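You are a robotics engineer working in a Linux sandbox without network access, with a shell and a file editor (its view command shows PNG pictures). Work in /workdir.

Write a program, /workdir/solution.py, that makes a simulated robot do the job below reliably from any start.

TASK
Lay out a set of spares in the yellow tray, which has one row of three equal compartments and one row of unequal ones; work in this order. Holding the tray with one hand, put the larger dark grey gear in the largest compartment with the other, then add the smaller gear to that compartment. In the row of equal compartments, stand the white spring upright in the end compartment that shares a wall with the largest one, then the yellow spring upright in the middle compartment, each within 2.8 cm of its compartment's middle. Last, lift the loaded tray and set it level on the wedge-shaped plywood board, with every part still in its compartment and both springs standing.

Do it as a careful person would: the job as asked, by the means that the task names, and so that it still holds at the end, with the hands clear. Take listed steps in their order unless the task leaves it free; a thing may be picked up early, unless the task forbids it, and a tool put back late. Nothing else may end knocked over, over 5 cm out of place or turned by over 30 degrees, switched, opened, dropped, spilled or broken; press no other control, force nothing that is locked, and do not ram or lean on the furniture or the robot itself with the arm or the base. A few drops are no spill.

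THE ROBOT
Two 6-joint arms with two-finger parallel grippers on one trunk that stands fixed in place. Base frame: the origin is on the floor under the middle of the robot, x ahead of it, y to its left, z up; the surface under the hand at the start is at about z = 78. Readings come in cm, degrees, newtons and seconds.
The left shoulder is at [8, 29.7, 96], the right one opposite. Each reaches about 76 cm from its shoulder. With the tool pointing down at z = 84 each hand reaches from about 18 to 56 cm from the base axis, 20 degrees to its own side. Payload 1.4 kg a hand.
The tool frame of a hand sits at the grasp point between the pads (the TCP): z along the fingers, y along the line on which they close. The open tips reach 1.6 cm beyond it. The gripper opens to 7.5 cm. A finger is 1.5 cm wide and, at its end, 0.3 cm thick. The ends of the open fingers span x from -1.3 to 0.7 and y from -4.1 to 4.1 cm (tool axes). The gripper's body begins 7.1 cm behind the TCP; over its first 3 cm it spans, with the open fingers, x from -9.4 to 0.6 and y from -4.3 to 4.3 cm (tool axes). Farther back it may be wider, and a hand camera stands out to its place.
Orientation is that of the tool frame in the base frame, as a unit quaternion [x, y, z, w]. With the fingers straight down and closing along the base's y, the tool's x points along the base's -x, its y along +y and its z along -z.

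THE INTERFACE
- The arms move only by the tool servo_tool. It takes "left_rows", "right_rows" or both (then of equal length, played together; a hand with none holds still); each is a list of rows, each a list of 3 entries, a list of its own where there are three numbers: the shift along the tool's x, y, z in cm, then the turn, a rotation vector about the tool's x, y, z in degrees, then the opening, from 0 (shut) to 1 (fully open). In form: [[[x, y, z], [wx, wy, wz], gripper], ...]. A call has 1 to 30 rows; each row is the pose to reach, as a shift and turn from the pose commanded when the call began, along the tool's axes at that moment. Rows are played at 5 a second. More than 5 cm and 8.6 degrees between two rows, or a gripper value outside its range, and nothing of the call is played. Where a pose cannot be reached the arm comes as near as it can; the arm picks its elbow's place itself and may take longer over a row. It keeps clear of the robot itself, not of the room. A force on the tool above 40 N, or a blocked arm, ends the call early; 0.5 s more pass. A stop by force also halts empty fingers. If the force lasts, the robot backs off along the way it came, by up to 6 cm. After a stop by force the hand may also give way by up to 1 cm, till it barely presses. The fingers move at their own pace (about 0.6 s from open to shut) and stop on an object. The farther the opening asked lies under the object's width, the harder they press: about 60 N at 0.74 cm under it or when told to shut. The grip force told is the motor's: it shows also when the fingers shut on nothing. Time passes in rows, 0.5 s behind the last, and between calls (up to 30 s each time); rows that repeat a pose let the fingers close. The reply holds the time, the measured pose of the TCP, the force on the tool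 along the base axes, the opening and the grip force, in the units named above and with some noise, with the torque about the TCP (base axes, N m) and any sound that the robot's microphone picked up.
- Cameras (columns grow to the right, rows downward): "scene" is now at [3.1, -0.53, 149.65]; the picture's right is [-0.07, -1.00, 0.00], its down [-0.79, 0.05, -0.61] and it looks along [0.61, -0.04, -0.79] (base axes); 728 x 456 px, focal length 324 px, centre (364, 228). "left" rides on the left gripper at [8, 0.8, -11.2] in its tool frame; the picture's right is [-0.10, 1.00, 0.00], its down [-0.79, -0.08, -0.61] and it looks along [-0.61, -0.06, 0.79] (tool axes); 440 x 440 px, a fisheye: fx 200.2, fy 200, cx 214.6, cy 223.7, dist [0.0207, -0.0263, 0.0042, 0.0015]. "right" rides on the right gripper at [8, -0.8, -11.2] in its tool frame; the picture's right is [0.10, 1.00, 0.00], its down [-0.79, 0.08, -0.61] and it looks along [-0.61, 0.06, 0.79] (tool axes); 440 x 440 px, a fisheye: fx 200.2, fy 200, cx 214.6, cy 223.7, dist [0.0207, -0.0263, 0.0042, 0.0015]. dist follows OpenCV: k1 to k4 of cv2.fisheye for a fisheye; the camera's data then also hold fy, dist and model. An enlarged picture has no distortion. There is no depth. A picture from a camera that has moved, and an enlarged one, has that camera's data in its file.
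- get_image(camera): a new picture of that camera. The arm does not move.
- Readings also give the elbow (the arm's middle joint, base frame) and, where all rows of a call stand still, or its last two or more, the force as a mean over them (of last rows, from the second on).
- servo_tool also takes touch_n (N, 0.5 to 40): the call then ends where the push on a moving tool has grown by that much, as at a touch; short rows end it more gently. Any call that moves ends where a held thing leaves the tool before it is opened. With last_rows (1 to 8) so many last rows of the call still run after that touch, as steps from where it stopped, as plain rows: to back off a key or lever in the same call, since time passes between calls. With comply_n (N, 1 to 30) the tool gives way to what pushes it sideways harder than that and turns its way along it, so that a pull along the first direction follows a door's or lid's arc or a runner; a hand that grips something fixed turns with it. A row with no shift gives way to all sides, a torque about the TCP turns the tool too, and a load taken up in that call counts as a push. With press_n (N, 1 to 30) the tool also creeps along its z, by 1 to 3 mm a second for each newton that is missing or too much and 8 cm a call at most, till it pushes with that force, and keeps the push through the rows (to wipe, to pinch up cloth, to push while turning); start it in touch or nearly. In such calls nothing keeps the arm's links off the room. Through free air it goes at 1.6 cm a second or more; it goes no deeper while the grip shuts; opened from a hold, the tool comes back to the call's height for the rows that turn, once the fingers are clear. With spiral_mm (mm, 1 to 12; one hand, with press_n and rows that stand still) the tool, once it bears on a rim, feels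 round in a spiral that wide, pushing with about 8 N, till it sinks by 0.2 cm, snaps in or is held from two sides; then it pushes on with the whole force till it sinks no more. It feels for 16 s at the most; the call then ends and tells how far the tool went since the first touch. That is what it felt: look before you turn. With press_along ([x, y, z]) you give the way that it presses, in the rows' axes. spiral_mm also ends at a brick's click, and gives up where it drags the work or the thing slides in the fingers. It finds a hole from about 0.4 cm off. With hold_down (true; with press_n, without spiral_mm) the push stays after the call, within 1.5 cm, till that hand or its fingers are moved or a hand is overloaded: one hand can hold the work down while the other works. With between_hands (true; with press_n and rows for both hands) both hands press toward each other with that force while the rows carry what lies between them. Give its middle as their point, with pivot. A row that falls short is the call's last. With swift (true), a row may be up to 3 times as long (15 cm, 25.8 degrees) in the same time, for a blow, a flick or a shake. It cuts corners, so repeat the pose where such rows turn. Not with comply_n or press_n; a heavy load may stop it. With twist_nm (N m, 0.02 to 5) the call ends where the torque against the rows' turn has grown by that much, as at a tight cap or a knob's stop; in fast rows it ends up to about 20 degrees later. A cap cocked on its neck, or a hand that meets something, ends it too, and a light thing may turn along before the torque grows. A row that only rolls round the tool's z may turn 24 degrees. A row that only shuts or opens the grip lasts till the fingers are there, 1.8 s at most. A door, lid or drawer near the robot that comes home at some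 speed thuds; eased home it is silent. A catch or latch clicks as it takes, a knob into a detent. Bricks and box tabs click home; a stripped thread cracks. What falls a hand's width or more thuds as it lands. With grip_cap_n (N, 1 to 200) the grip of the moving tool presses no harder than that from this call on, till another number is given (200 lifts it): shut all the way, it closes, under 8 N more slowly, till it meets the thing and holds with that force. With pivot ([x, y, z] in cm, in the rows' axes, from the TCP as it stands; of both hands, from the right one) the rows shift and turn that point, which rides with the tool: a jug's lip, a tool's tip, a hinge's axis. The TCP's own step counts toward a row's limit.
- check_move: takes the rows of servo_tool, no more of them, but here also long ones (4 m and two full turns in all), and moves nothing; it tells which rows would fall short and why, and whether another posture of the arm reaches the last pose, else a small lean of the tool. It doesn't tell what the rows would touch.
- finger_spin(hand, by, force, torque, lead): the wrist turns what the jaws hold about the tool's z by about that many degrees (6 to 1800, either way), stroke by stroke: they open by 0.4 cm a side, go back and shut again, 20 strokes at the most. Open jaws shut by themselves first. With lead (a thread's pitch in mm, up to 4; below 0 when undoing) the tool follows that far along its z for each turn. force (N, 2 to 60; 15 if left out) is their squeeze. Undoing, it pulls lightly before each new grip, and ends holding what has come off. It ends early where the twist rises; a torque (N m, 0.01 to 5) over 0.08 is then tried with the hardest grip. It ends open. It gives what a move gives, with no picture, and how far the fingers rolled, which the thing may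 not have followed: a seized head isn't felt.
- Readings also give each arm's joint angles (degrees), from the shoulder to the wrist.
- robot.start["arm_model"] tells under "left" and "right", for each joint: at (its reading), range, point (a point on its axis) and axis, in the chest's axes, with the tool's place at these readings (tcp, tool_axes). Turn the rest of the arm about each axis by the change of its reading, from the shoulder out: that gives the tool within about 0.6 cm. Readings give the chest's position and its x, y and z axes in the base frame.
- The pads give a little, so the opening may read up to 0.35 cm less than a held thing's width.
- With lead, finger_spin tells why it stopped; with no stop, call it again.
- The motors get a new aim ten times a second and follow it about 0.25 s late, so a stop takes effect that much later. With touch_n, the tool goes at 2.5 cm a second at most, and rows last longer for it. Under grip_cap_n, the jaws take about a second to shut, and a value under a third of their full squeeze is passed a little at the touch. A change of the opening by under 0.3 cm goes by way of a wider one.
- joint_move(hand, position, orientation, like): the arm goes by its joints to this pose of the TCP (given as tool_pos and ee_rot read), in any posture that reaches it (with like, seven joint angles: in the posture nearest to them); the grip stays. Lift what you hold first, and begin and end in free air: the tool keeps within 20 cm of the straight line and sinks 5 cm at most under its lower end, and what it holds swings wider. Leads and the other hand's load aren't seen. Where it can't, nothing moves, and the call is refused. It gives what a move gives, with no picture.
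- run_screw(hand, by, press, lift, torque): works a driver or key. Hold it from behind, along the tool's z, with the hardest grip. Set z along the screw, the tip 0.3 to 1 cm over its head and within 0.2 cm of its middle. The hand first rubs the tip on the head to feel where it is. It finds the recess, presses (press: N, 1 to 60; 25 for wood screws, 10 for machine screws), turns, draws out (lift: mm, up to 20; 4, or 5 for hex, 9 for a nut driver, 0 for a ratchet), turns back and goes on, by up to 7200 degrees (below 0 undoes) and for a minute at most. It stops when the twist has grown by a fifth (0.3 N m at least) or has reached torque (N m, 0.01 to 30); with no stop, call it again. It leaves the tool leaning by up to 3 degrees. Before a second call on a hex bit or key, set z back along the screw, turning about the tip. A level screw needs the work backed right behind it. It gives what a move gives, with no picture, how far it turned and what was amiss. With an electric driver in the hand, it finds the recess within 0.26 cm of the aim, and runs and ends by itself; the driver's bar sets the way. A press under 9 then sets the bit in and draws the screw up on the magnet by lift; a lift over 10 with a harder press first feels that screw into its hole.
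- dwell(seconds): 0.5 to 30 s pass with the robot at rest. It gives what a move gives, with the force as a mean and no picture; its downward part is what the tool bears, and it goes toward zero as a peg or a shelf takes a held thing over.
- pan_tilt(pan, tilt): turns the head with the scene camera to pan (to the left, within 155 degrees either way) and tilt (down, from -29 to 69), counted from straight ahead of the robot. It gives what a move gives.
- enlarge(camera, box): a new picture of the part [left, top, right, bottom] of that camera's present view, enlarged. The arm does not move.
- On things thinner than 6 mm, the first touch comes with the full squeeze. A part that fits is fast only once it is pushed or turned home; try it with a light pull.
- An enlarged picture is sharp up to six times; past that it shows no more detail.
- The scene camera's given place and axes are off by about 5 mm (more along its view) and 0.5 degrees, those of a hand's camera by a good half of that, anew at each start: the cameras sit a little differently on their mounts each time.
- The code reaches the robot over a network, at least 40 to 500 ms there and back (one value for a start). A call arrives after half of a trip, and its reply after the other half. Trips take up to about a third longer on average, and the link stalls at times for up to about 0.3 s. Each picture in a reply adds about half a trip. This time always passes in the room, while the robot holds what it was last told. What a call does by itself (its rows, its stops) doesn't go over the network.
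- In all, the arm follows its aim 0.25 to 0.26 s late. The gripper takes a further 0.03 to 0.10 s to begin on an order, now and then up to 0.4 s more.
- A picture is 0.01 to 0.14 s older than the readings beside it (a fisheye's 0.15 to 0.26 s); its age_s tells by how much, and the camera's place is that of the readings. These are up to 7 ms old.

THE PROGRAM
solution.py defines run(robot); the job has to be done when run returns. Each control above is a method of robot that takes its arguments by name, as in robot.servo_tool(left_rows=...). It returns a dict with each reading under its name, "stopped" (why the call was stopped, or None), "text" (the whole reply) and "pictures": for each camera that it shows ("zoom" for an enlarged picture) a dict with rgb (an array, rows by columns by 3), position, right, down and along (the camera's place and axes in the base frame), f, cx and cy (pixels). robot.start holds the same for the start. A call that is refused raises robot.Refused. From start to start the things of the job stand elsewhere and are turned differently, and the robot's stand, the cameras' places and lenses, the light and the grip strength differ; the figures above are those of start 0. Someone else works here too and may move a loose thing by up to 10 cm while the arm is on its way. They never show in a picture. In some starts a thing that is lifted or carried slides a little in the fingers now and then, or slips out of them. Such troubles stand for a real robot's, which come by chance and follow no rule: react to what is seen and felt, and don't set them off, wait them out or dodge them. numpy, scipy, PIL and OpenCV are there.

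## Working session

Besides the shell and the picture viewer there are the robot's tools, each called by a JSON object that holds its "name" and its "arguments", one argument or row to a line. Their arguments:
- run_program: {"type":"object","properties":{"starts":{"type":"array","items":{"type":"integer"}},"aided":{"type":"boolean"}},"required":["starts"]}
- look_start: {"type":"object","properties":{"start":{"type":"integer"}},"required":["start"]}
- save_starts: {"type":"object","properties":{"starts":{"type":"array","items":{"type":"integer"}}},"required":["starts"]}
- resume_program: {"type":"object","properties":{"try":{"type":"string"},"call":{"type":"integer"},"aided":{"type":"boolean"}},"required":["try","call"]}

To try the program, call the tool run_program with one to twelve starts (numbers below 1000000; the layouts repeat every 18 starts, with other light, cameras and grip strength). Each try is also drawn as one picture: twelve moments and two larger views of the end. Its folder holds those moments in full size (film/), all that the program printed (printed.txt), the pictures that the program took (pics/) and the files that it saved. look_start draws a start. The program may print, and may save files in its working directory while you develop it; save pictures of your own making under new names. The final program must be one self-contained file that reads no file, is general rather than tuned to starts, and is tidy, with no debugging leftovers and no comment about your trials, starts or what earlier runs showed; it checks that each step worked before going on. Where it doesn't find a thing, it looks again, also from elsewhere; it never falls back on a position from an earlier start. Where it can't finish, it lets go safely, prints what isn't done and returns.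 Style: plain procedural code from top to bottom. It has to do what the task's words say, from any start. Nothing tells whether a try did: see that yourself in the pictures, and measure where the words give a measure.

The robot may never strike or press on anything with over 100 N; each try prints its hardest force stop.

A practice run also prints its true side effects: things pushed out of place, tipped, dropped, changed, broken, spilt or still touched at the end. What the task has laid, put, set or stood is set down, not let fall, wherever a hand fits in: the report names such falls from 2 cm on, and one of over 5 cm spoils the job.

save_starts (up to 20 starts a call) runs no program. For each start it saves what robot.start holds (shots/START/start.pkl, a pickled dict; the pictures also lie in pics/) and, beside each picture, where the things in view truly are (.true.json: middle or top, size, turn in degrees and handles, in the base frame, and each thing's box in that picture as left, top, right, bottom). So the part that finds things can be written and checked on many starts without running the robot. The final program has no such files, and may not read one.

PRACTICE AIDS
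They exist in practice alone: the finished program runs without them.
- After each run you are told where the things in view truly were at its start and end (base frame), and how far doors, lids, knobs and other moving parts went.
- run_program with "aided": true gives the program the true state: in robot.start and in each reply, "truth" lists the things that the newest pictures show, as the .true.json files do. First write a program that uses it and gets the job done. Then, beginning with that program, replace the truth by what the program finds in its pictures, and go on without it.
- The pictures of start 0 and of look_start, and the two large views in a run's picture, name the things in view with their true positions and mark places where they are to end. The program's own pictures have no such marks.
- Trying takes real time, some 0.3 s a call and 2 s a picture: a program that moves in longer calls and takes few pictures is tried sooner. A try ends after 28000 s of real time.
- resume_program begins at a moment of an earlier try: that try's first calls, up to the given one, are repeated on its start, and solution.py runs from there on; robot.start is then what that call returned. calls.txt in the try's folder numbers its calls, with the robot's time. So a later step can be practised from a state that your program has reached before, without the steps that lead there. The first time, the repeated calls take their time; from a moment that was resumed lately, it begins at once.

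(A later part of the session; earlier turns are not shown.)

```bash
cd /workdir && cat src/e_plan.py
```

```text
# ---------------------------------------------------------------- planning

def strain(margin, ample):
    """A cost that is nil with an ample margin, 1 with none, and endless below that."""
    return np.where(margin < 0, np.inf, (1 - np.clip(margin / ample, 0, 1)) ** 2)


def squeeze(margins, ample):
    """The cost of the margins along a way. It may be as tight as its ends are, but otherwise must not touch."""
    if margins.min() < min(0, margins[0] - 0.2, margins[-1] - 0.2):
        return np.inf
    return max(0, 1 - margins[2:-2].min() / ample) ** 2 + (np.maximum(0, 1 - margins / ample / 2.5) ** 2).mean() / 3


def cheapest(poses, costs, count):
    order = np.argsort(costs)[:min(count, np.isfinite(costs).sum())]
    return np.array(poses)[order], costs[order]


def hand_points(width):
    """Points on the fingers, and round the gripper's body and camera."""
    points = [lattice(np.linspace(-10, 1, 6), span(4.8, 2.4), (-5.6, -9)),
              lattice((7, 10.2), (-1.6, 1.6), (-10.4, -13.6))]
    for z in (1.6, 1.1, 0.6, 0.1, -0.4, -0.9, -1.5, -2.1, -2.8, -3.5, -4.4):
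        back, front, thick = (np.interp(-z, -FINGER[:, 0], FINGER[:, k]) for k in (1, 2, 3))
        faces = np.outer((-1, 1), (width / 2, width / 2 + thick)).ravel()
        points.append(lattice(np.linspace(back, front, int(front - back) // 2 + 2), faces, [z]))
    return np.vstack(points)


def held_points(arm):
    """Points on what a hand holds, in the tool's axes."""
    return apply(arm["in_hand"], tray_points() if arm["holds"] == "tray" else part_points(arm["holds"], 8))


def arm_balls(arm, poses):
    """The middles of the balls that enclose a hand, its wrist and the forearm."""
    joints = joints_for(arm, poses)
    leans = np.cumsum(joints[:, 1:4] + arm["zero"], 1)
    upper, last = (Rotation.from_euler("ZY", np.c_[arm["sense"] * joints[:, 0], leans[:, k]], True) for k in (0, 2))
    wrists = poses @ frame(arm["wrist"])
    wrists[:, :3, :3] = last.as_matrix()
    wrists, elbows = apply_each(wrists, WRIST_BALLS[:, :3]), arm["base"] + upper.apply([0, 0, arm["lengths"][0]])
    forearms = wrists[:, -1:] + FOREARM_BALLS[:, :1] * (elbows[:, None] - wrists[:, -1:])
    return np.concatenate([apply_each(poses, HAND_BALLS[:, :3]), wrists, forearms], 1)


def arm_gaps(arm, poses, other, other_poses):
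    """The spare room between the arms, for each pose of the one and each pose of the other."""
    first, second = arm_balls(arm, poses), arm_balls(other, other_poses)
    radii = np.r_[HAND_BALLS[:, 3], WRIST_BALLS[:, 3], FOREARM_BALLS[:, 1]]
    distances = cdist(first.reshape(-1, 3), second.reshape(-1, 3)).reshape(*first.shape[:2], *second.shape[:2])
    return (distances - radii - radii[:, None, None]).min((1, 3)) - ARM_GAP


def other_arm(world, arm):
    return world["left" if arm["hand"] == "right" else "right"]


def bench_in_sight(world, poses):
    """The area of bare bench by which a hand's camera can find its place at each pose."""
    cameras = apply_each(poses, HAND_CAMERA[None])
    rays = lattice(span(21, 3.5), span(21, 3.5), [BENCH]) - cameras * [0, 0, 1]
    seen = (rays * (poses[:, :3, :3] @ HAND_VIEW)[:, None]).sum(-1) > 0.47 * norm(rays)
    seen &= (norm(rays[..., :2]) < 6 - 2.4 * rays[..., 2]) & (bare_bench(world, cameras + rays, PARTS) > 1.8)
    return 3.5 ** 2 * seen.sum(1)


def reach_costs(arm, poses):
    """How awkward it is for an arm to come down to each of these poses."""
    joints = joints_at(arm, [poses, raised(poses, HOVER)])
    askew = ((joints[0, ..., 4] - 90) / 70) ** 2 + (joints[0, ..., 5] / 200) ** 2
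    return 1.5 * strain(joint_room(arm, joints).min(0), 19) + askew


def pose_costs(world, arm, poses, width, ignore, least, ample):
    """How awkward poses are, with the view, mishaps there, the other hand and the room to things (least to ample)."""
    costs, other = reach_costs(arm, poses), other_arm(world, arm)
    good = np.isfinite(costs)
    if not good.any():
        return costs
    poses = poses[good]
    points = apply_each(poses, hand_points(width))
    nearest = room(world, points, ignore).min(1)
    costs[good] += 2 * strain(nearest - least, ample - least) + 12 * np.maximum(0.4 - nearest, 0) ** 2
    costs[good] += strain((points[..., 2] - floor_under(world, points)).min(1) + 0.3, 0.3)
    costs[good] += 2 * strain(bench_in_sight(world, poses), 260)
    for failed in world["failed"]:
        costs[good] += 0.6 * (abs(poses - failed) < [0.25, 0.25, 0.25, 1.5]).all((1, 2))
    if other["claim"] is not None:
        gaps = np.min([arm_gaps(arm, raised(poses, by), other, other["claim"][None])[:, 0] for by in (0, HOVER)], 0)
        costs[good] += 2 * strain(gaps - np.clip(outside_tray(world["tray"], poses[:, :3, 3]), 0, 2.5), 2.2)
    return costs


def plan_route(world, arm, start, end):
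    """The cost of the best way for a hand and its load from start to end, and that way."""
    points, other, held = hand_points(arm["opening"] or arm["width"]), other_arm(world, arm), arm["holds"]
    lowest, ignore = TRAVEL_HEIGHT, [held] + (load_of(world) if held == "tray" else [])
    if held:
        lowest, points = max(start[2, 3], end[2, 3]) - BENCH, np.vstack([points, held_points(arm)])
    best = np.inf, None
    for lift, bulge in lattice((0, 1.2, 2.4, 4), (0, -3, 3, -6, 6, -10, 10, -15, 15)):
        cost = lift / 2 + abs(bulge) / 30
        if cost < best[0]:
            path = route(arm, start, end, lowest + lift, bulge)
            cost += 3 * squeeze(room(world, apply_each(path, points), ignore).min(1), 0.9)
            cost += squeeze(joint_room(arm, joints_at(arm, path)) + 3, 3)
            if held:
                cost += 2 * squeeze((path @ arm["in_hand"])[:, 0, 3] - world["edge"] - 2, 4)
            if other["claim"] is not None:
                cost += 2 * squeeze(arm_gaps(arm, path, other, other["claim"][None])[:, 0], 2.2)
            best = min(best, (cost, path), key=lambda option: option[0])
    return best


def ways_to_hold(name, fallen):
    """Poses of a part in the tool's axes, each with a cost, for the tilts of the tool when the part stands."""
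    for tilt in range(-90, 91, 5) if fallen else range(0, 46, 5):
        if name in GEARS:
            tips = 0.1 + 0.6 * np.sin(np.radians(tilt)) - PARTS[name]["height"] / 2
            grips = [tool_pose([0.1, 0, tips], 0, tilt, FINGERTIP)]
        else:
            grips = [tool_pose([0, 0, up], 0, tilt, FINGERTIP / 2) for up in (0.7, -0.3)[:1 + fallen]]
        for rank, grip in enumerate(grips):
            yield np.linalg.inv(grip), min(((tilt - 15) / 50) ** 2, 0.5) + 0.2 * rank


def same_poses(poses, step):
    """All the poses, in steps round its axis, in which a part lies just as in these."""
    return np.asarray(poses)[:, None] @ np.array([level_frame(0, 0, by, 0) for by in range(0, 360, step)])


def jaw_width(world, name, point):
    """How wide the fingers open round a part: less where the tray's walls are near."""
    slack = 0.9 if outside_tray(world["tray"], point) > 2.5 else 0.35 if name in GEARS else 0.55
    return 2 * (PARTS[name]["radius"] + slack)


def plan_drop(world, arm, name, in_hand, goals, goal_costs):
    """The cost and the pose of the hand for the best way to set a held part down in one of these poses.

    In the tray a gear may touch down on its rim first, so that the fingers stand steeper between the walls.
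    """
    if not len(goals):
        return np.inf, None
    point = goals[0][:3, 3]
    leans = np.array((0, 10, 20) if name in GEARS and outside_tray(world["tray"], point) < 0 else (0,))
    landings = np.array([resting(name, [0, 0, -PARTS[name]["height"] / 2], 0, lean) for lean in leans])
    poses = same_poses(goals, 15)[:, :, None] @ landings @ np.linalg.inv(in_hand)
    costs = np.broadcast_to(goal_costs[:, None, None] + (leans / 30) ** 2, poses.shape[:3]).ravel()
    poses = poses.reshape(-1, 4, 4)
    likely = np.argsort(costs + reach_costs(arm, poses))[:900]
    costs = costs[likely] + pose_costs(world, arm, poses[likely], jaw_width(world, name, point), [name], -0.1, 0.7)
    return costs.min(), poses[likely[costs.argmin()]]


def plan_transfer(world, arm, name, goals, goal_costs):
    """The cost of taking a part to one of these poses, the hand's pose to grip it and its pose in the hand.

    Beside a wall the open fingers may come down off its middle; shutting, they draw it to theirs.
    """
    part = world["parts"][name]
    width, alike = jaw_width(world, name, part[:3, 3]), same_poses([part], 10)[0]
    asides = np.array([frame([0, side * (width / 2 - PARTS[name]["radius"]), 0]) for side in (0, -0.6, 0.6)])
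    best = np.inf, None, None
    for in_hand, cost in sorted(ways_to_hold(name, not upright(part)), key=lambda way: way[1]):
        grips = (alike @ np.linalg.inv(in_hand) @ asides[:, None]).reshape(-1, 4, 4)
        costs = cost + pose_costs(world, arm, grips, width, [name], -0.1, 1.2) + np.repeat([0, 1, 1], len(alike))
        if costs.min() < best[0]:
            grip = grips[costs.argmin()]
            total, drop = plan_drop(world, arm, name, in_hand, goals, goal_costs + costs.min())
            if total < best[0]:
                empty, laden = dict(arm, opening=width), dict(arm, opening=width, holds=name, in_hand=in_hand)
                total += plan_route(world, empty, drawn_in(arm, AHEAD), raised(grip, HOVER))[0] / 4
                total += plan_route(world, laden, raised(grip, HOVER + 0.4), raised(drop, HOVER))[0] / 2
            best = min(best, (total, grip, in_hand), key=lambda option: option[0])
    return best


def cell_goals(world, name):
    """How a part may stand in its compartment, with costs. The larger gear leaves room for the smaller."""
    low, high = PARTS[name]["cell"]
    if name in GEARS:
        offsets = lattice(span(1, 0.5), span(1, 0.5)) * ((high - low) / 2 - PARTS[name]["radius"] - 0.55)
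    else:
        offsets = lattice(span(0.4, 0.4), span(0.8, 0.8))
    spots = apply(world["tray"], np.c_[(low + high) / 2 + offsets, np.full(len(offsets), TRAY_FLOOR)])
    costs = 3 * strain(room(world, spots + [0, 0, 0.5], [name, "tray"]) - PARTS[name]["radius"], 1.6)
    if name in SPRINGS:
        costs += 0.3 * norm(offsets)
    elif name == GEARS[0]:
        costs += 3 * strain(abs(offsets[:, 0]), 2.0)
    return cheapest([resting(name, spot) for spot in spots], costs, 25)


def bench_spots(world, ignore=()):
    """Free spots on the bare bench, with costs."""
    spots = lattice(world["edge"] + np.arange(3.5, 24, 2.5), span(45, 3), [BENCH])
    gaps = bare_bench(world, spots, ignore)
    return spots[gaps > 3], strain(gaps[gaps > 3] - 3, 3)


def handy_goals(world, name, lean):
    """Poses on the bench from which the left hand can take a part well, or stand it up if it lies, with costs."""
    left = world["left"]
    spots, costs = bench_spots(world, [name])
    azimuths = azimuth_of(left, spots)
    angles = [(0, 45)] if lean else lattice((-30, 0, 30), (15, 30))
    grips = np.array([tool_pose(spot + [0, 0, 2], azimuth + by, tilt)
                      for spot, azimuth in zip(spots, azimuths) for by, tilt in angles])
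    alone = dict(world, right=dict(world["right"], claim=None))
    taking = np.minimum(pose_costs(world, left, grips, 4.5, [name], 0.5, 1.5),
                        pose_costs(alone, left, grips, 4.5, [name], 0.5, 1.5) + 1.5)
    costs += 2 * taking.reshape(len(spots), -1).min(1) + norm(spots - world["parts"][name][:3, 3]) / 40
    yaws = np.array((0, -85, 85) if lean else (0,))
    goals = [resting(name, spot, azimuth + yaw, lean) for spot, azimuth in zip(spots, azimuths) for yaw in yaws]
    return cheapest(goals, np.add.outer(costs, abs(yaws) / 40).ravel(), len(spots))


def pinches():
    """Poses of a hand that pinches one of the walls, in the tray's frame."""
    poses = []
    for x, y, along, draft in PINCH_PLACES:
        wall = frame([x, y, PINCH_HEIGHT], turn([0, 0, along]) @ turn([draft, 0, 0]))
        poses += [wall @ tool_pose([0, 0, 0], way, tilt, FINGERTIP) for way in (0, 180) for tilt in (8, 20, 31, 41)]
    return np.array(poses)


def work_costs(world, trays):
    """For each pose of the tray, how awkward it is for the left hand to fill it while the right one holds it.

    Also gives the right hand's pose for each.
    """
    left, right = world["left"], world["right"]

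    def over_cell(name, height, tilts, short=0.0):
        middle = np.r_[PARTS[name]["cell"].mean(0), height]
        return np.array([tool_pose(middle, *angles, short) for angles in lattice(range(0, 360, 30), tilts)])

    drops = over_cell(GEARS[0], 0.7, (10, 20, 30), FINGERTIP)
    drop_costs = 1.5 * strain(wall_room(apply_each(drops, hand_points(3.0))) + 0.2, 1.2)
    drop_costs += 2 * norm(drops[:, :2, 2]) ** 2
    hold_costs = strain(norm(pinches()[:, :2, 3] - drops[0, :2, 3]) - 8, 1)
    drops, holds = trays[:, None] @ drops, trays[:, None] @ pinches()
    rest = sum(reach_costs(left, trays[:, None] @ over_cell(name, 4, (20, 30))).min(1) / 2 for name in SPRINGS)
    rest += (trays[:, 1, 3] / 20) ** 2
    bounds = rest + (drop_costs + reach_costs(left, drops)).min(1) + (hold_costs + reach_costs(right, holds)).min(1)
    costs, chosen, ignore = np.full(len(trays), np.inf), holds[:, 0].copy(), ["tray", *GEARS] + load_of(world)
    for i in cheapest(range(len(trays)), bounds, 120)[0]:
        there = dict(world, tray=trays[i])
        dropping = drop_costs + pose_costs(there, left, drops[i], 3.0, ignore, 0.3, 1.2)
        holding = hold_costs + pose_costs(there, right, holds[i], PINCH_OPENING, ignore, 0.3, 1.2)
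        (drop, dropping), (hold, holding) = cheapest(drops[i], dropping, 12), cheapest(holds[i], holding, 30)
        if len(drop) and len(hold):
            gaps = np.min([arm_gaps(left, raised(drop, by), right, hold) for by in (0, HOVER)], 0)
            pairs = dropping[:, None] + holding + 2 * strain(gaps - 0.3, 3.3)
            costs[i], chosen[i] = pairs.min() + rest[i], hold[pairs.min(0).argmin()]
    return costs, chosen


def stations(world):
    """Poses in which the tray can stand free on the bench between the arms, with costs."""
    grid = lattice(world["edge"] + np.arange(8, 24, 3), span(20, 4), range(0, 360, 20))
    trays = np.array([level_frame(*entry) for entry in grid])
    points = apply_each(trays, tray_points())
    costs = strain(room(world, points + [0, 0, 0.5], ["tray"] + load_of(world)).min(1) - 1.2, 2.5)
    behind = room(world, points + [3, 0, 0.5], ["tray", "clutter"] + load_of(world)).min(1)
    costs += 2 * strain(behind + 3, 6)  # a part close behind the tray is hard to get at
    costs += strain(outside_board(world["board"], points).min(1) - 0.8, 1) / 2
    costs += strain(points[..., 0].min(1) - world["edge"] + 1, 2) / 2
    return trays[np.isfinite(costs)], costs[np.isfinite(costs)]


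def board_stations(world):
    """Poses of the tray over the widest part of the board, costing more the more of it overhangs."""
    corners = world["board"]
    trays = np.array([level_frame(*board_middle(corners), yaw, BENCH + BOARD_THICKNESS) for yaw in range(0, 360, 10)])
    points = apply_each(trays, tray_points())
    costs = strain(room(world, points, ["tray"] + load_of(world)).min(1) - 0.3, 1.5)
    costs += 2 * strain(-outside_board(corners, apply_each(trays, LOADED_MIDDLE[None]))[:, 0] - 1.5, 2.5)
    overhang = np.maximum(outside_board(corners, points), 0).mean(1)
    return trays, costs + overhang - overhang.min()


def plan_tray_move(world, trays, stop_costs, goal_costs, worth):
    """The next move of the tray toward the best of these poses, if all told it costs less than worth.

    The way may lead over other poses, where the tray is set down and gripped anew. Gives the arm, its pinch in the
    tray's frame and the pose to go to, or None.
    """
    arms, grips, now = [world[hand] for hand in SIDE], pinches(), world["tray"]
    ignore = ["tray"] + load_of(world)
    levers = TRAY_MOVE_COST + (norm(grips[:, :2, 3]) / 12) ** 2 + norm(grips[:, :2, 2]) ** 4
    ends = np.array([reach_costs(arm, trays[:, None] @ grips) for arm in arms]) + stop_costs[:, None] / 2
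    remaining = goal_costs
    for _ in range(2):
        onward = (ends + remaining[:, None]).min(1, keepdims=True) + levers
        remaining = np.minimum(goal_costs, (ends + onward).min((0, 2)) + 0.5)
    starts = np.array([pose_costs(world, arm, now @ grips, PINCH_OPENING, ["tray"], 0.25, 1.2) for arm in arms])
    effort = np.array([apart(now, tray) for tray in trays]) @ [0.01, 0.001]
    costs = (starts + levers)[:, None] + ends + (remaining + effort + stop_costs / 2)[:, None]
    best = worth, None
    for a, t, g in zip(*np.unravel_index(np.argsort(costs, None)[:150], costs.shape)):
        if costs[a, t, g] + 0.3 >= best[0]:
            break
        end = trays[t] @ grips[g]
        cost = costs[a, t, g] + strain(room(world, apply(end, hand_points(PINCH_OPENING)), ignore).min() - 0.5, 1)
        if cost < best[0]:
            lifted = [raised(tray, BENCH + TRAY_LIFT - tray[2, 3]) @ grips[g] for tray in (now, trays[t])]
            laden = dict(arms[a], opening=PINCH_OPENING, holds="tray", in_hand=np.linalg.inv(grips[g]))
            cost += plan_route(world, laden, *lifted)[0]
        best = min(best, (cost, (arms[a], grips[g], trays[t])), key=lambda option: option[0])
    return best[1]
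```

```bash
cd /workdir && cat src/f_steps.py
```

```text
# ---------------------------------------------------------------- steps

def way_to(world, arm, end):
    path = plan_route(world, arm, hand_pose(arm), end)[1]
    if path is None:
        raise Mishap(f"the {arm['hand']} hand has no free way")
    return path


def park(world, arm):
    """Take an empty hand out to its own side, clear of the bench and of the head camera's view."""
    if not arm["parked"]:
        start, end = hand_pose(arm), drawn_in(arm, AHEAD)
        if start[2, 3] < BENCH + PARK_HEIGHT - 3:
            path = plan_route(world, arm, start, end)[1] if "clutter" in world else None
            follow(world, arm, route(arm, start, end, PARK_HEIGHT - 5) if path is None else path, 16)
        swing(world, arm, ASIDE)
        arm["parked"] = True


def travel(world, arm, end, speed=14.0):
    """Take a hand to a pose. An idle other hand makes way first.

    A part is carried low and the arm may sag, so short of the tray's rim the hand is brought back onto its path.
    """
    if not other_arm(world, arm)["holds"]:
        park(world, other_arm(world, arm))
    if arm["parked"]:
        swing(world, arm, AHEAD)
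    path = way_to(world, arm, end)
    halt = np.argmax(outside_tray(world["tray"], path[1:, :3, 3]) < 2.5)
    if arm["holds"] and apart(path[0], path[halt])[0] > 1.5:
        follow(world, arm, path[:halt + 1], speed)
        hand_look(world, arm)
        path = [hand_pose(arm), *path[halt:]]
    follow(world, arm, path, speed)


def hover(world, arm, pose, speed=14.0):
    """Bring a hand over a pose. Should the step fail, other poses will be preferred."""
    world["aim"] = pose
    travel(world, arm, raised(pose, HOVER), speed)


def sight_in(world, arm):
    """Over bare bench, measure a hand camera's place on the map, its colour cast, and where the fingertips show."""
    spots, _ = bench_spots(world)
    poses = np.array([tool_pose(spot, azimuth_of(arm, spot), 10) for spot in spots])
    behind_tips = bare_bench(world, apply_each(poses, lattice([-0.8], (-6.6, 6.6), [0]))).min(1)
    poses = poses @ frame([5.5, 0, -10.5])
    costs = 2 * strain(behind_tips, 4) + reach_costs(arm, poses) + abs(azimuth_of(arm, spots)) / 200
    for least in (0.72, 0.66, 0.6, 0.5):
        arm["opening"] = FULL_OPEN
        travel(world, arm, poses[costs.argmin()])
        zoom = picture_from(world["robot"].enlarge(camera=arm["hand"], box=TIP_BOX), "zoom")
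        offset, score = fingertip_offset(zoom, arm["read"], arm["width"])
        if score > least:
            arm["tip_offset"] = offset + [0, 0, 0.11]
            arm["gains"] *= white_balance(hand_look(world, arm), bare_bench(world, MAP) > 1.5)
            return
        costs += norm(spots - spots[costs.argmin()]) < 8
    raise Mishap(f"the {arm['hand']} fingertips do not show")


def search_by_hand(world):
    """Look for missing parts with the hands' cameras: over the tray, behind it and along the bench."""
    points = [world["tray"][:3, 3] + [beyond, 0, 0] for beyond in (0, 9)]
    points += list(lattice([world["edge"] + 16], (0, 22, -22, 44, -44), [BENCH]))
    for point in points:
        arm = world["left" if point[1] > 0 else "right"]
        poses = np.array([tool_pose(point + [-back, 0, 14], azimuth_of(arm, point) + by, tilt)
                          for back, by, tilt in lattice(range(-6, 19, 3), (-70, 0, 70), (-15, 0))])
        cameras = apply_each(poses, HAND_CAMERA[None])[:, 0]
        costs = reach_costs(arm, poses) + norm(cameras[:, :2] - point[:2]) / 4
        if missing_parts(world) and np.isfinite(costs.min()):
            arm["opening"] = FULL_OPEN
            travel(world, arm, poses[costs.argmin()])
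            picture = hand_close_up(world, arm, hand_look(world, arm), point, 14)
            find_parts(world, [picture], picture, {})
    if missing_parts(world):
        raise Unseen(f"the {missing_parts(world)[0]} is not in sight")


def come_down(world, arm, locate):
    """Bring the hovering hand down to the pose that locate() finds, and give that pose.

    The joints stick in short moves, so after a miss the hand goes up again and aims off by a share of it.
    """
    allowance = np.zeros(3)
    for tolerance, share in ((0.35, 0.25), (0.45, 0.7), (0.5, 0.7), (0.6, 0)):
        target = locate()
        if joint_room(arm, joints_at(arm, target)) < -2:
            break
        move(world, arm, raised(target, HOVER - 0.4))
        move(world, arm, shifted(target, allowance), 4)
        target = locate()
        miss = target[:3, 3] - hand_pose(arm)[:3, 3]
        if norm(miss[:2]) < tolerance + 0.1 and miss[2] > -tolerance:
            return target
        allowance += np.clip(share * miss, -0.4, 0.4)
        move(world, arm, raised(hand_pose(arm), HOVER))
    raise Mishap(f"the {arm['hand']} hand does not get down to its place")


def pick_up(world, arm, name, grip, in_hand):
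    """Grip a part where the hand camera shows it, check the grip by its width, and lift it."""
    def locate():
        look_at_part(world, arm, name)
        seen = world["parts"][name]
        target = shifted(grip, seen[:3, 3] - part[:3, 3])
        cramped = room(world, apply(target, hand_points(arm["opening"])), [name]).min() < -0.3
        if cramped or abs(seen[:3, 2] @ part[:3, 2]) < 0.87:
            raise Misjudged(f"the {name} does not lie as it seemed to")
        return target

    part = world["parts"][name]
    arm["opening"] = jaw_width(world, name, part[:3, 3])
    hover(world, arm, grip)
    grip = come_down(world, arm, locate)
    set_fingers(world, arm, 0, PART_GRIP)
    if arm["width"] < LEAST_PART:
        raise Mishap(f"the fingers missed the {name}")
    if arm["width"] > 2 * PARTS[name]["radius"] + 0.3:
        raise Mishap(f"the fingers hold more than the {name}")
    short = np.minimum(grip[:3, 3] - hand_pose(arm)[:3, 3], [np.inf, np.inf, 0.1]) @ grip[:3, :3]
    arm["holds"], arm["in_hand"] = name, shifted(in_hand, short * [1, 0, 1])
    world["earlier"][name] = world["parts"].pop(name)
    move(world, arm, raised(grip, HOVER + 0.4))


def let_go(world, arm, opening):
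    """Open the fingers and take them straight up and away."""
    set_fingers(world, arm, opening)
    arm["holds"] = arm["claim"] = None
    move(world, arm, raised(hand_pose(arm), HOVER + 0.3), 4)


def set_down(world, arm, goals, goal_costs):
    """Set the held part down in the best of these poses, and see that it is there."""
    name = arm["holds"]
    cost, drop = plan_drop(world, arm, name, arm["in_hand"], goals, goal_costs)
    if not np.isfinite(cost):
        raise Mishap(f"there is no room to set the {name} down")
    hover(world, arm, drop, 10)
    picture = hand_look(world, arm)
    if outside_tray(world["tray"], goals[0][:3, 3]) < 0:
        drop = see_tray(world, picture) @ drop
    come_down(world, arm, lambda: raised(drop, -0.1))
    if arm["width"] < LEAST_PART:
        raise Mishap(f"the {name} has slipped out")
    part = drop @ arm["in_hand"]
    world["parts"][name] = resting(name, np.r_[part[:2, 3], floor_under(world, part[:3, 3])]) if name in GEARS else part
    let_go(world, arm, jaw_width(world, name, part[:3, 3]))
    look_at_part(world, arm, name)


def transfer(world, arms, name, goals, goal_costs, worth=np.inf):
    """Take a part to one of these poses with the better of the arms, if that costs less than worth."""
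    for _ in range(3):
        plans = [plan_transfer(world, arm, name, goals, goal_costs) for arm in arms]
        (cost, grip, in_hand), arm = min(zip(plans, arms), key=lambda option: option[0][0])
        if cost >= worth:
            break
        with suppress(Misjudged):
            pick_up(world, arm, name, grip, in_hand)
            set_down(world, arm, goals, goal_costs)
            return True
    return False


def grip_tray(world, arm, pinch):
    """Pinch one of the tray's walls, and measure how the tray then lies in the fingers."""
    def locate():
        see_tray(world, hand_look(world, arm))
        return world["tray"] @ pinch

    arm["opening"] = PINCH_OPENING
    hover(world, arm, world["tray"] @ pinch)
    come_down(world, arm, locate)
    set_fingers(world, arm, 0)
    if arm["width"] < LEAST_WALL:
        raise Mishap("the fingers missed the tray's wall")
    see_tray(world, hand_look(world, arm), 0.3)
    arm.update(holds="tray", claim=hand_pose(arm), in_hand=np.linalg.inv(hand_pose(arm)) @ world["tray"])


def carrying(arm, tray, height):
    """The pose of the hand that holds the tray level, at a height over the bench."""
    return level_frame(*tray[:2, 3], yaw_of(tray), BENCH + height) @ np.linalg.inv(arm["in_hand"])


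def move_tray(world, arm, pinch, goal):
    """Carry the tray to a pose in short legs, levelling it anew after each, as it may slide in the fingers."""
    grip_tray(world, arm, pinch)
    for height in (1.5, TRAY_LIFT, TRAY_LIFT):
        move(world, arm, carrying(arm, world["tray"], height), 3)
        see_held_tray(world, arm)
    trays = way_to(world, arm, carrying(arm, goal, TRAY_LIFT)) @ arm["in_hand"]
    for leg in np.array_split(trays[1:], 1 + int(np.dot(apart(world["tray"], goal), (1 / 12, 1 / 120)))):
        path = [carrying(arm, tray, max(tray[2, 3] - BENCH, TRAY_LIFT)) for tray in leg]
        follow(world, arm, [hand_pose(arm)] + path, 7)
        see_held_tray(world, arm)
    floor, board = goal[2, 3] - BENCH, world["board"]
    world["board"] = refit_board([head_look(world, np.r_[board.mean(0), BENCH], 800)], board)
    if floor > 0 and world["board"] is not board:
        raise Mishap("the board has been moved")
    move(world, arm, carrying(arm, goal, floor + 0.8), 3)
    see_held_tray(world, arm)
    for _ in range(3):
        if (hand_pose(arm) @ arm["in_hand"])[2, 3] > goal[2, 3] + 0.2:
            move(world, arm, carrying(arm, goal, floor - 0.15), 1.5)
    put_tray(world, goal)
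    let_go(world, arm, PINCH_OPENING)
    see_tray(world, hand_look(world, arm))


def bring_tray(world, anyway=False):
    """Stand the tray where both hands can work on it, unless it is well enough placed."""
    trays, stop_costs = stations(world)
    goal_costs = work_costs(world, trays)[0]
    for forced in (anyway, False, False, False):
        worth = np.inf if forced else work_costs(world, world["tray"][None])[0][0]
        plan = plan_tray_move(world, trays, stop_costs, goal_costs, worth)
        if plan is None:
            break
        move_tray(world, *plan)


def make_handy(world, name):
    """Stand a part where the left hand can take it well. Failing that, lay it there, or take the tray away from it."""
    left, right = world["left"], world["right"]
    standing, lying = handy_goals(world, name, 0), handy_goals(world, name, -90)
    options = ([] if upright(world["parts"][name]) else [(*standing, 7), (*lying, np.inf)]) + [(*standing, np.inf)]
    claim, right["claim"] = right["claim"], None
    if not any(transfer(world, [left, right], name, *option) for option in options):
        if 0 < outside_tray(world["tray"], world["parts"][name][:3, 3]) < 5:
            bring_tray(world, anyway=True)
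        raise Mishap(f"neither hand could take the {name}")
    right["claim"] = claim


def put_in_gears(world):
    """The right hand holds the tray while the left one puts the gears in."""
    left, right = world["left"], world["right"]
    names = [name for name in GEARS if not in_place(world, name)]
    if not names:
        return
    bring_tray(world)
    costs, holds = work_costs(world, world["tray"][None])
    if not np.isfinite(costs[0]):
        raise Mishap("the hands cannot both get at the tray")
    right["claim"] = holds[0]
    for name in names:
        for worth in (4.5, np.inf, np.inf):
            if plan_transfer(world, left, name, *cell_goals(world, name))[0] < worth:
                break
            make_handy(world, name)
    grip_tray(world, right, np.linalg.inv(world["tray"]) @ holds[0])
    for name in names:
        if not transfer(world, [left], name, *cell_goals(world, name)) or not in_place(world, name):
            raise Mishap(f"the {name} did not get into its compartment")
    park(world, left)
    let_go(world, right, PINCH_OPENING)


def stand_spring(world, name):
    """Stand a spring in its compartment. One that has fallen over is first stood up on the bench."""
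    arms = [world[hand] for hand in SIDE]
    for worth in (5, 6, 7, 8, np.inf):
        standing = upright(world["parts"][name])
        if in_place(world, name):
            break
        if (standing or worth > 6) and transfer(world, arms, name, *cell_goals(world, name), worth):
            break
        if standing and worth > 5:
            bring_tray(world)
        else:
            make_handy(world, name)
    if not in_place(world, name):
        raise Mishap(f"the {name} did not get into its compartment")


def deliver_tray(world):
    """Lift the tray onto the board, turning it on the bench first if no one grip can do that."""
    for stops_left in (2, 1, 0):
        (trays, stop_costs), (goals, goal_costs) = stations(world), board_stations(world)
        stop_costs = stop_costs + (2 - stops_left) * TRAY_MOVE_COST
        plan = plan_tray_move(world, np.concatenate([trays, goals]), np.r_[stop_costs, np.zeros(len(goals))],
                              np.r_[np.full(len(trays), np.inf), goal_costs], np.inf)
        if plan is None:
            raise Mishap("no hand can take the tray to the board")
        move_tray(world, *plan)
        if on_board(world):
            return


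def put_down_here(world, arm):
    """Lower what the hand holds till it touches, and let go."""
    points = apply(hand_pose(arm), held_points(arm))
    floor = BENCH + BOARD_THICKNESS * (outside_board(world["board"], points) < 0)
    move(world, arm, raised(hand_pose(arm), (floor - points[:, 2]).max()), 2)
    let_go(world, arm, arm["width"] + 1.2)


def clear_hands(world):
    """Set down what the hands hold, let go and take both arms out of the way."""
    for arm in sorted((world[hand] for hand in SIDE), key=lambda arm: arm["holds"] == "tray"):
        if arm["holds"] in PARTS and arm["width"] > LEAST_PART:
            spots, costs = bench_spots(world)
            goals = [resting(arm["holds"], spot) for spot in spots]
            with suppress(Mishap):
                set_down(world, arm, *cheapest(goals, costs + norm(spots - hand_pose(arm)[:3, 3]) / 20, 80))
        if arm["holds"] and arm["width"] > LEAST_WALL:
            with suppress(Mishap):
                put_down_here(world, arm)
        if hand_pose(arm)[2, 3] < BENCH + TRAVEL_HEIGHT - 1:
            let_go(world, arm, arm["opening"] or arm["width"] + 1.0)
        arm["holds"] = arm["claim"] = None
        park(world, arm)


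def run(robot):
    """Work in rounds: clear the hands, look at everything, and do in order what is still undone."""
    world = dict(robot=robot, head_fix=np.eye(4), gains=np.ones(3), parts={}, earlier={}, aim=np.eye(4), failed=[])
    world.update({hand: new_arm(robot.start, hand) for hand in SIDE})
    turn_head(world, 0)
    for rounds_left in range(ROUNDS, -1, -1):
        try:
            clear_hands(world)
            survey(world)
            if not undone(world) or not rounds_left:
                break
            for hand in SIDE:
                if world[hand]["tip_offset"] is None:
                    sight_in(world, world[hand])
            search_by_hand(world)
            if not undone(world):
                break
            put_in_gears(world)
            for name in SPRINGS:
                stand_spring(world, name)
            deliver_tray(world)
        except (Mishap, robot.Refused) as mishap:
            print(f"Looking again, as {mishap}.")
            world["failed"].append(world["aim"])
            if isinstance(mishap, Unseen):
                turn_head(world, (0, 12, -12)[rounds_left % 3])
    with suppress(Mishap, robot.Refused):
        clear_hands(world)
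    print("Not done: " + "; ".join(undone(world)) if undone(world) else "Done: the loaded tray stands on the board.")
```

View /workdir/runs/036_start39/film.png

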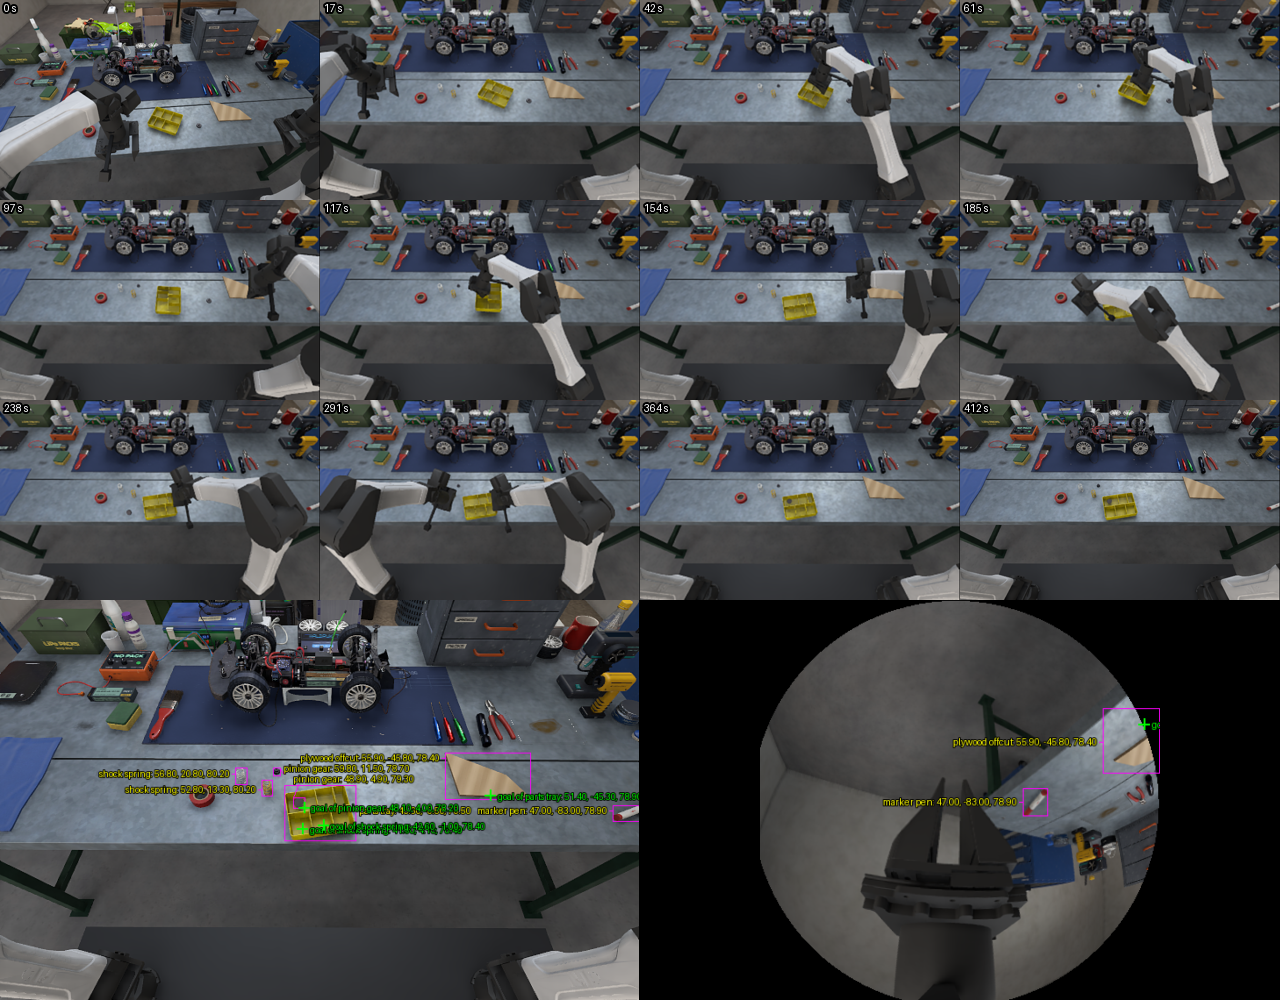

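```bash
cd /workdir && cat src/z_debug.py; cat show.py; sed -n 140,185p runs/036_start39/calls.txt; ls runs/036_start39/pics | tail -50
```

```text
# ---- debug shim (practice only)
import pickle as _pickle, traceback as _tb, time as _time, copy as _copy
_LOG = []
_NOW = dict(t=0, n=0, truth={})
def _slim(x, depth=0):
    if isinstance(x, dict):
        if 'robot' in x: return 'W'
        if 'lengths' in x: return x['hand']
        if 'rgb' in x: return ('pic', x.get('n'))
        return {k: _slim(v) for k, v in x.items()}
    if isinstance(x, (list, tuple)): return [_slim(v) for v in x] if len(x) < 40 else 'long'
    if isinstance(x, np.ndarray): return x.copy() if x.size < 200 else 'big'
    if callable(x): return 'fn'
    return x
class _Spy:
    def __init__(self, robot):
        self._r = robot; self.start = robot.start; self.Refused = robot.Refused
        _LOG.append(dict(k='start', r={k: v for k, v in robot.start.items() if k != 'pictures'}))
    def __getattr__(self, name):
        def call(**kw):
            r = getattr(self._r, name)(**kw)
            _NOW['n'] += 1; _NOW['t'] = r.get('time_s', _NOW['t'])
            for p in (r.get('pictures') or {}).values(): p['n'] = _NOW['n']
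            _LOG.append(dict(k='call', name=name, kw=kw, r=_copy.deepcopy(r), n=_NOW['n'], t=_NOW['t']))
            r.pop('truth', None)
            return r
        return call
def _state(w):
    s = {k: _copy.deepcopy(w.get(k)) for k in ('tray', 'parts', 'board', 'edge', 'head_fix', 'gains')}
    for h in SIDE:
        if h in w and 'read' in w[h]: s[h] = _copy.deepcopy(w[h])
    return s
def _spy_on(name):
    f = globals()[name]
    def g(*a, **kw):
        w = a[0] if a and isinstance(a[0], dict) and 'robot' in a[0] else None
        if w is not None: _NOW['world'] = w
        _LOG.append(dict(k='in', name=name, a=_slim(a), kw=_slim(kw), n=_NOW['n'], t=_NOW['t'], state=_state(w) if w else None))
        t0 = _time.process_time()
        try:
            r = f(*a, **kw)
        except Exception as e:
            _LOG.append(dict(k='err', name=name, e=repr(e), n=_NOW['n'], t=_NOW['t'])); raise
        _LOG.append(dict(k='out', name=name, a=_slim(a), r=_slim(r), n=_NOW['n'], t=_NOW['t'], cpu=_time.process_time() - t0, state=_state(w) if w else None,
                         pose=r['pose'].copy() if isinstance(r, dict) and 'rgb' in r else None))
        return r
    globals()[name] = g
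for _n, _f in list(globals().items()):
    if callable(_f) and getattr(_f, '__code__', None) and not _n.startswith('_') and _n not in ('take_readings', 'play', 'follow', 'room', 'other_arm', 'floor_under', 'load_of', 'pose_costs', 'plan_route', 'jaw_width', 'put_tray', 'on_board', 'in_place', 'cell_spots', 'missing_parts', 'clear_view', 'hand_picture') and (
            _f.__code__.co_varnames[:1] == ('world',) or _n in ('register', 'fit_part', 'fit_tray', 'fingertip_offset', 'find_tray', 'find_board')):
        _spy_on(_n)
_run = run
def run(robot):
    try:
        _run(_Spy(robot))
    except Exception:
        print(_tb.format_exc()[-900:])
    finally:
        w = _NOW.get('world', {})
        _LOG.append(dict(k='end', world={k: v for k, v in w.items() if k != 'robot'}))
        _pickle.dump(_LOG, open('log.pkl', 'wb'))
"""python3 show.py run:n ... -> v/a.png with part fits overlaid"""
from rep import *
def crop(im,c,h,out=300):
    im=cv2.copyMakeBorder(im,400,400,400,400,0);x,y=(np.clip(c,-200,800)+400).astype(int)
    return cv2.resize(im[y-h:y+h,x-h:x+h],(out,out),interpolation=cv2.INTER_CUBIC),np.array([x-h,y-h])-400,out/2/h
def posed(L,n):
    p=picture_from({'pictures':{'a':pics(L)[n]}},'a')
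    for e in L:
        if e['k']=='out' and e.get('pose') is not None and e['r']==('pic',n): p['pose']=e['pose'];p['state']=e['state']
    if p.get('model')!='fisheye' and p['pose'][2,3]>130: p['pose']=picture_from({'pictures':{'a':p}},'a')['pose']@L[-1]['world']['head_fix']
    return p
def view(L,n,cm=5,out=300):
    p=posed(L,n);fits=[(e['a'][2],e['r']) for e in L if e['k']=='out' and e['name']=='see_part' and e['a'][1]==('pic',n)]
    c=fits[0][1][0][:3,3] if len(fits)==1 else np.array(at(ident(L),n)['T']['centre'])
    im,o,k=crop(p['rgb'],project(p,c),min(250,int((cm if len(fits)==1 else 10)*pixels_per_cm(p,c))),out)
    for name,(pose,sc) in fits:
        if sc<max(f[1][1] for f in fits if f[0]==name): continue
        for q in project(p,outline(p,apply(pose,part_points(name)),28)[0]): cv2.circle(im,tuple(((q+.5-o)*k).astype(int).tolist()),1,(255,0,0),-1)
    cv2.putText(im,f'{n}',(3,14),0,.5,(255,0,255),1);return im
if __name__=='__main__':
    C={};ims=[]
    for a in sys.argv[1:]:
        r,ns=a.split(':');L=C.setdefault(r,None) or load(r);C[r]=L
        ims+=[view(L,int(n)) for n in ns.split(',')]
    mont(ims,'v/a.png',4,1)
140 261.8 s joint_move
141 266.3 s servo_tool
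142 266.4 s get_image
143 268.3 s servo_tool
144 270.5 s servo_tool
145 270.7 s get_image
146 272.4 s servo_tool
147 272.6 s get_image
148 276.4 s joint_move
149 280.6 s servo_tool
150 280.9 s get_image
151 281.3 s enlarge
152 283.3 s servo_tool
153 285.7 s servo_tool
154 285.9 s get_image
155 286.3 s enlarge
156 289.3 s servo_tool
157 291.4 s servo_tool
158 294.1 s servo_tool
159 294.3 s get_image
160 297.8 s servo_tool
161 297.9 s get_image
162 299.8 s servo_tool
163 301.9 s servo_tool
164 303.4 s servo_tool
165 305.9 s servo_tool
166 306.1 s get_image
167 306.7 s enlarge
168 308.2 s servo_tool
169 310.7 s servo_tool
170 316.4 s servo_tool
171 318.1 s joint_move
172 319.6 s servo_tool
173 322.1 s servo_tool
174 323.4 s servo_tool
175 325.9 s servo_tool
176 330.0 s servo_tool
177 331.7 s joint_move
178 331.9 s enlarge
179 332.1 s enlarge
180 332.5 s enlarge
181 332.9 s enlarge
182 342.5 s enlarge
183 342.8 s enlarge
184 343.1 s enlarge
185 343.6 s enlarge
218_zoom.json
218_zoom.png
219_zoom.json
219_zoom.png
220_zoom.json
220_zoom.png
221_zoom.json
221_zoom.png
222_zoom.json
222_zoom.png
223_zoom.json
223_zoom.png
225_zoom.json
225_zoom.png
226_zoom.json
226_zoom.png
227_zoom.json
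227_zoom.png
228_zoom.json
228_zoom.png
229_zoom.json
229_zoom.png
230_zoom.json
230_zoom.png
231_zoom.json
231_zoom.png
232_zoom.json
232_zoom.png
234_zoom.json
234_zoom.png
235_zoom.json
235_zoom.png
236_zoom.json
236_zoom.png
237_zoom.json
237_zoom.png
238_zoom.json
238_zoom.png
239_zoom.json
239_zoom.png
240_zoom.json
240_zoom.png
241_zoom.json
241_zoom.png
243_zoom.json
243_zoom.png
244_zoom.json
244_zoom.png
245_zoom.json
245_zoom.png
```

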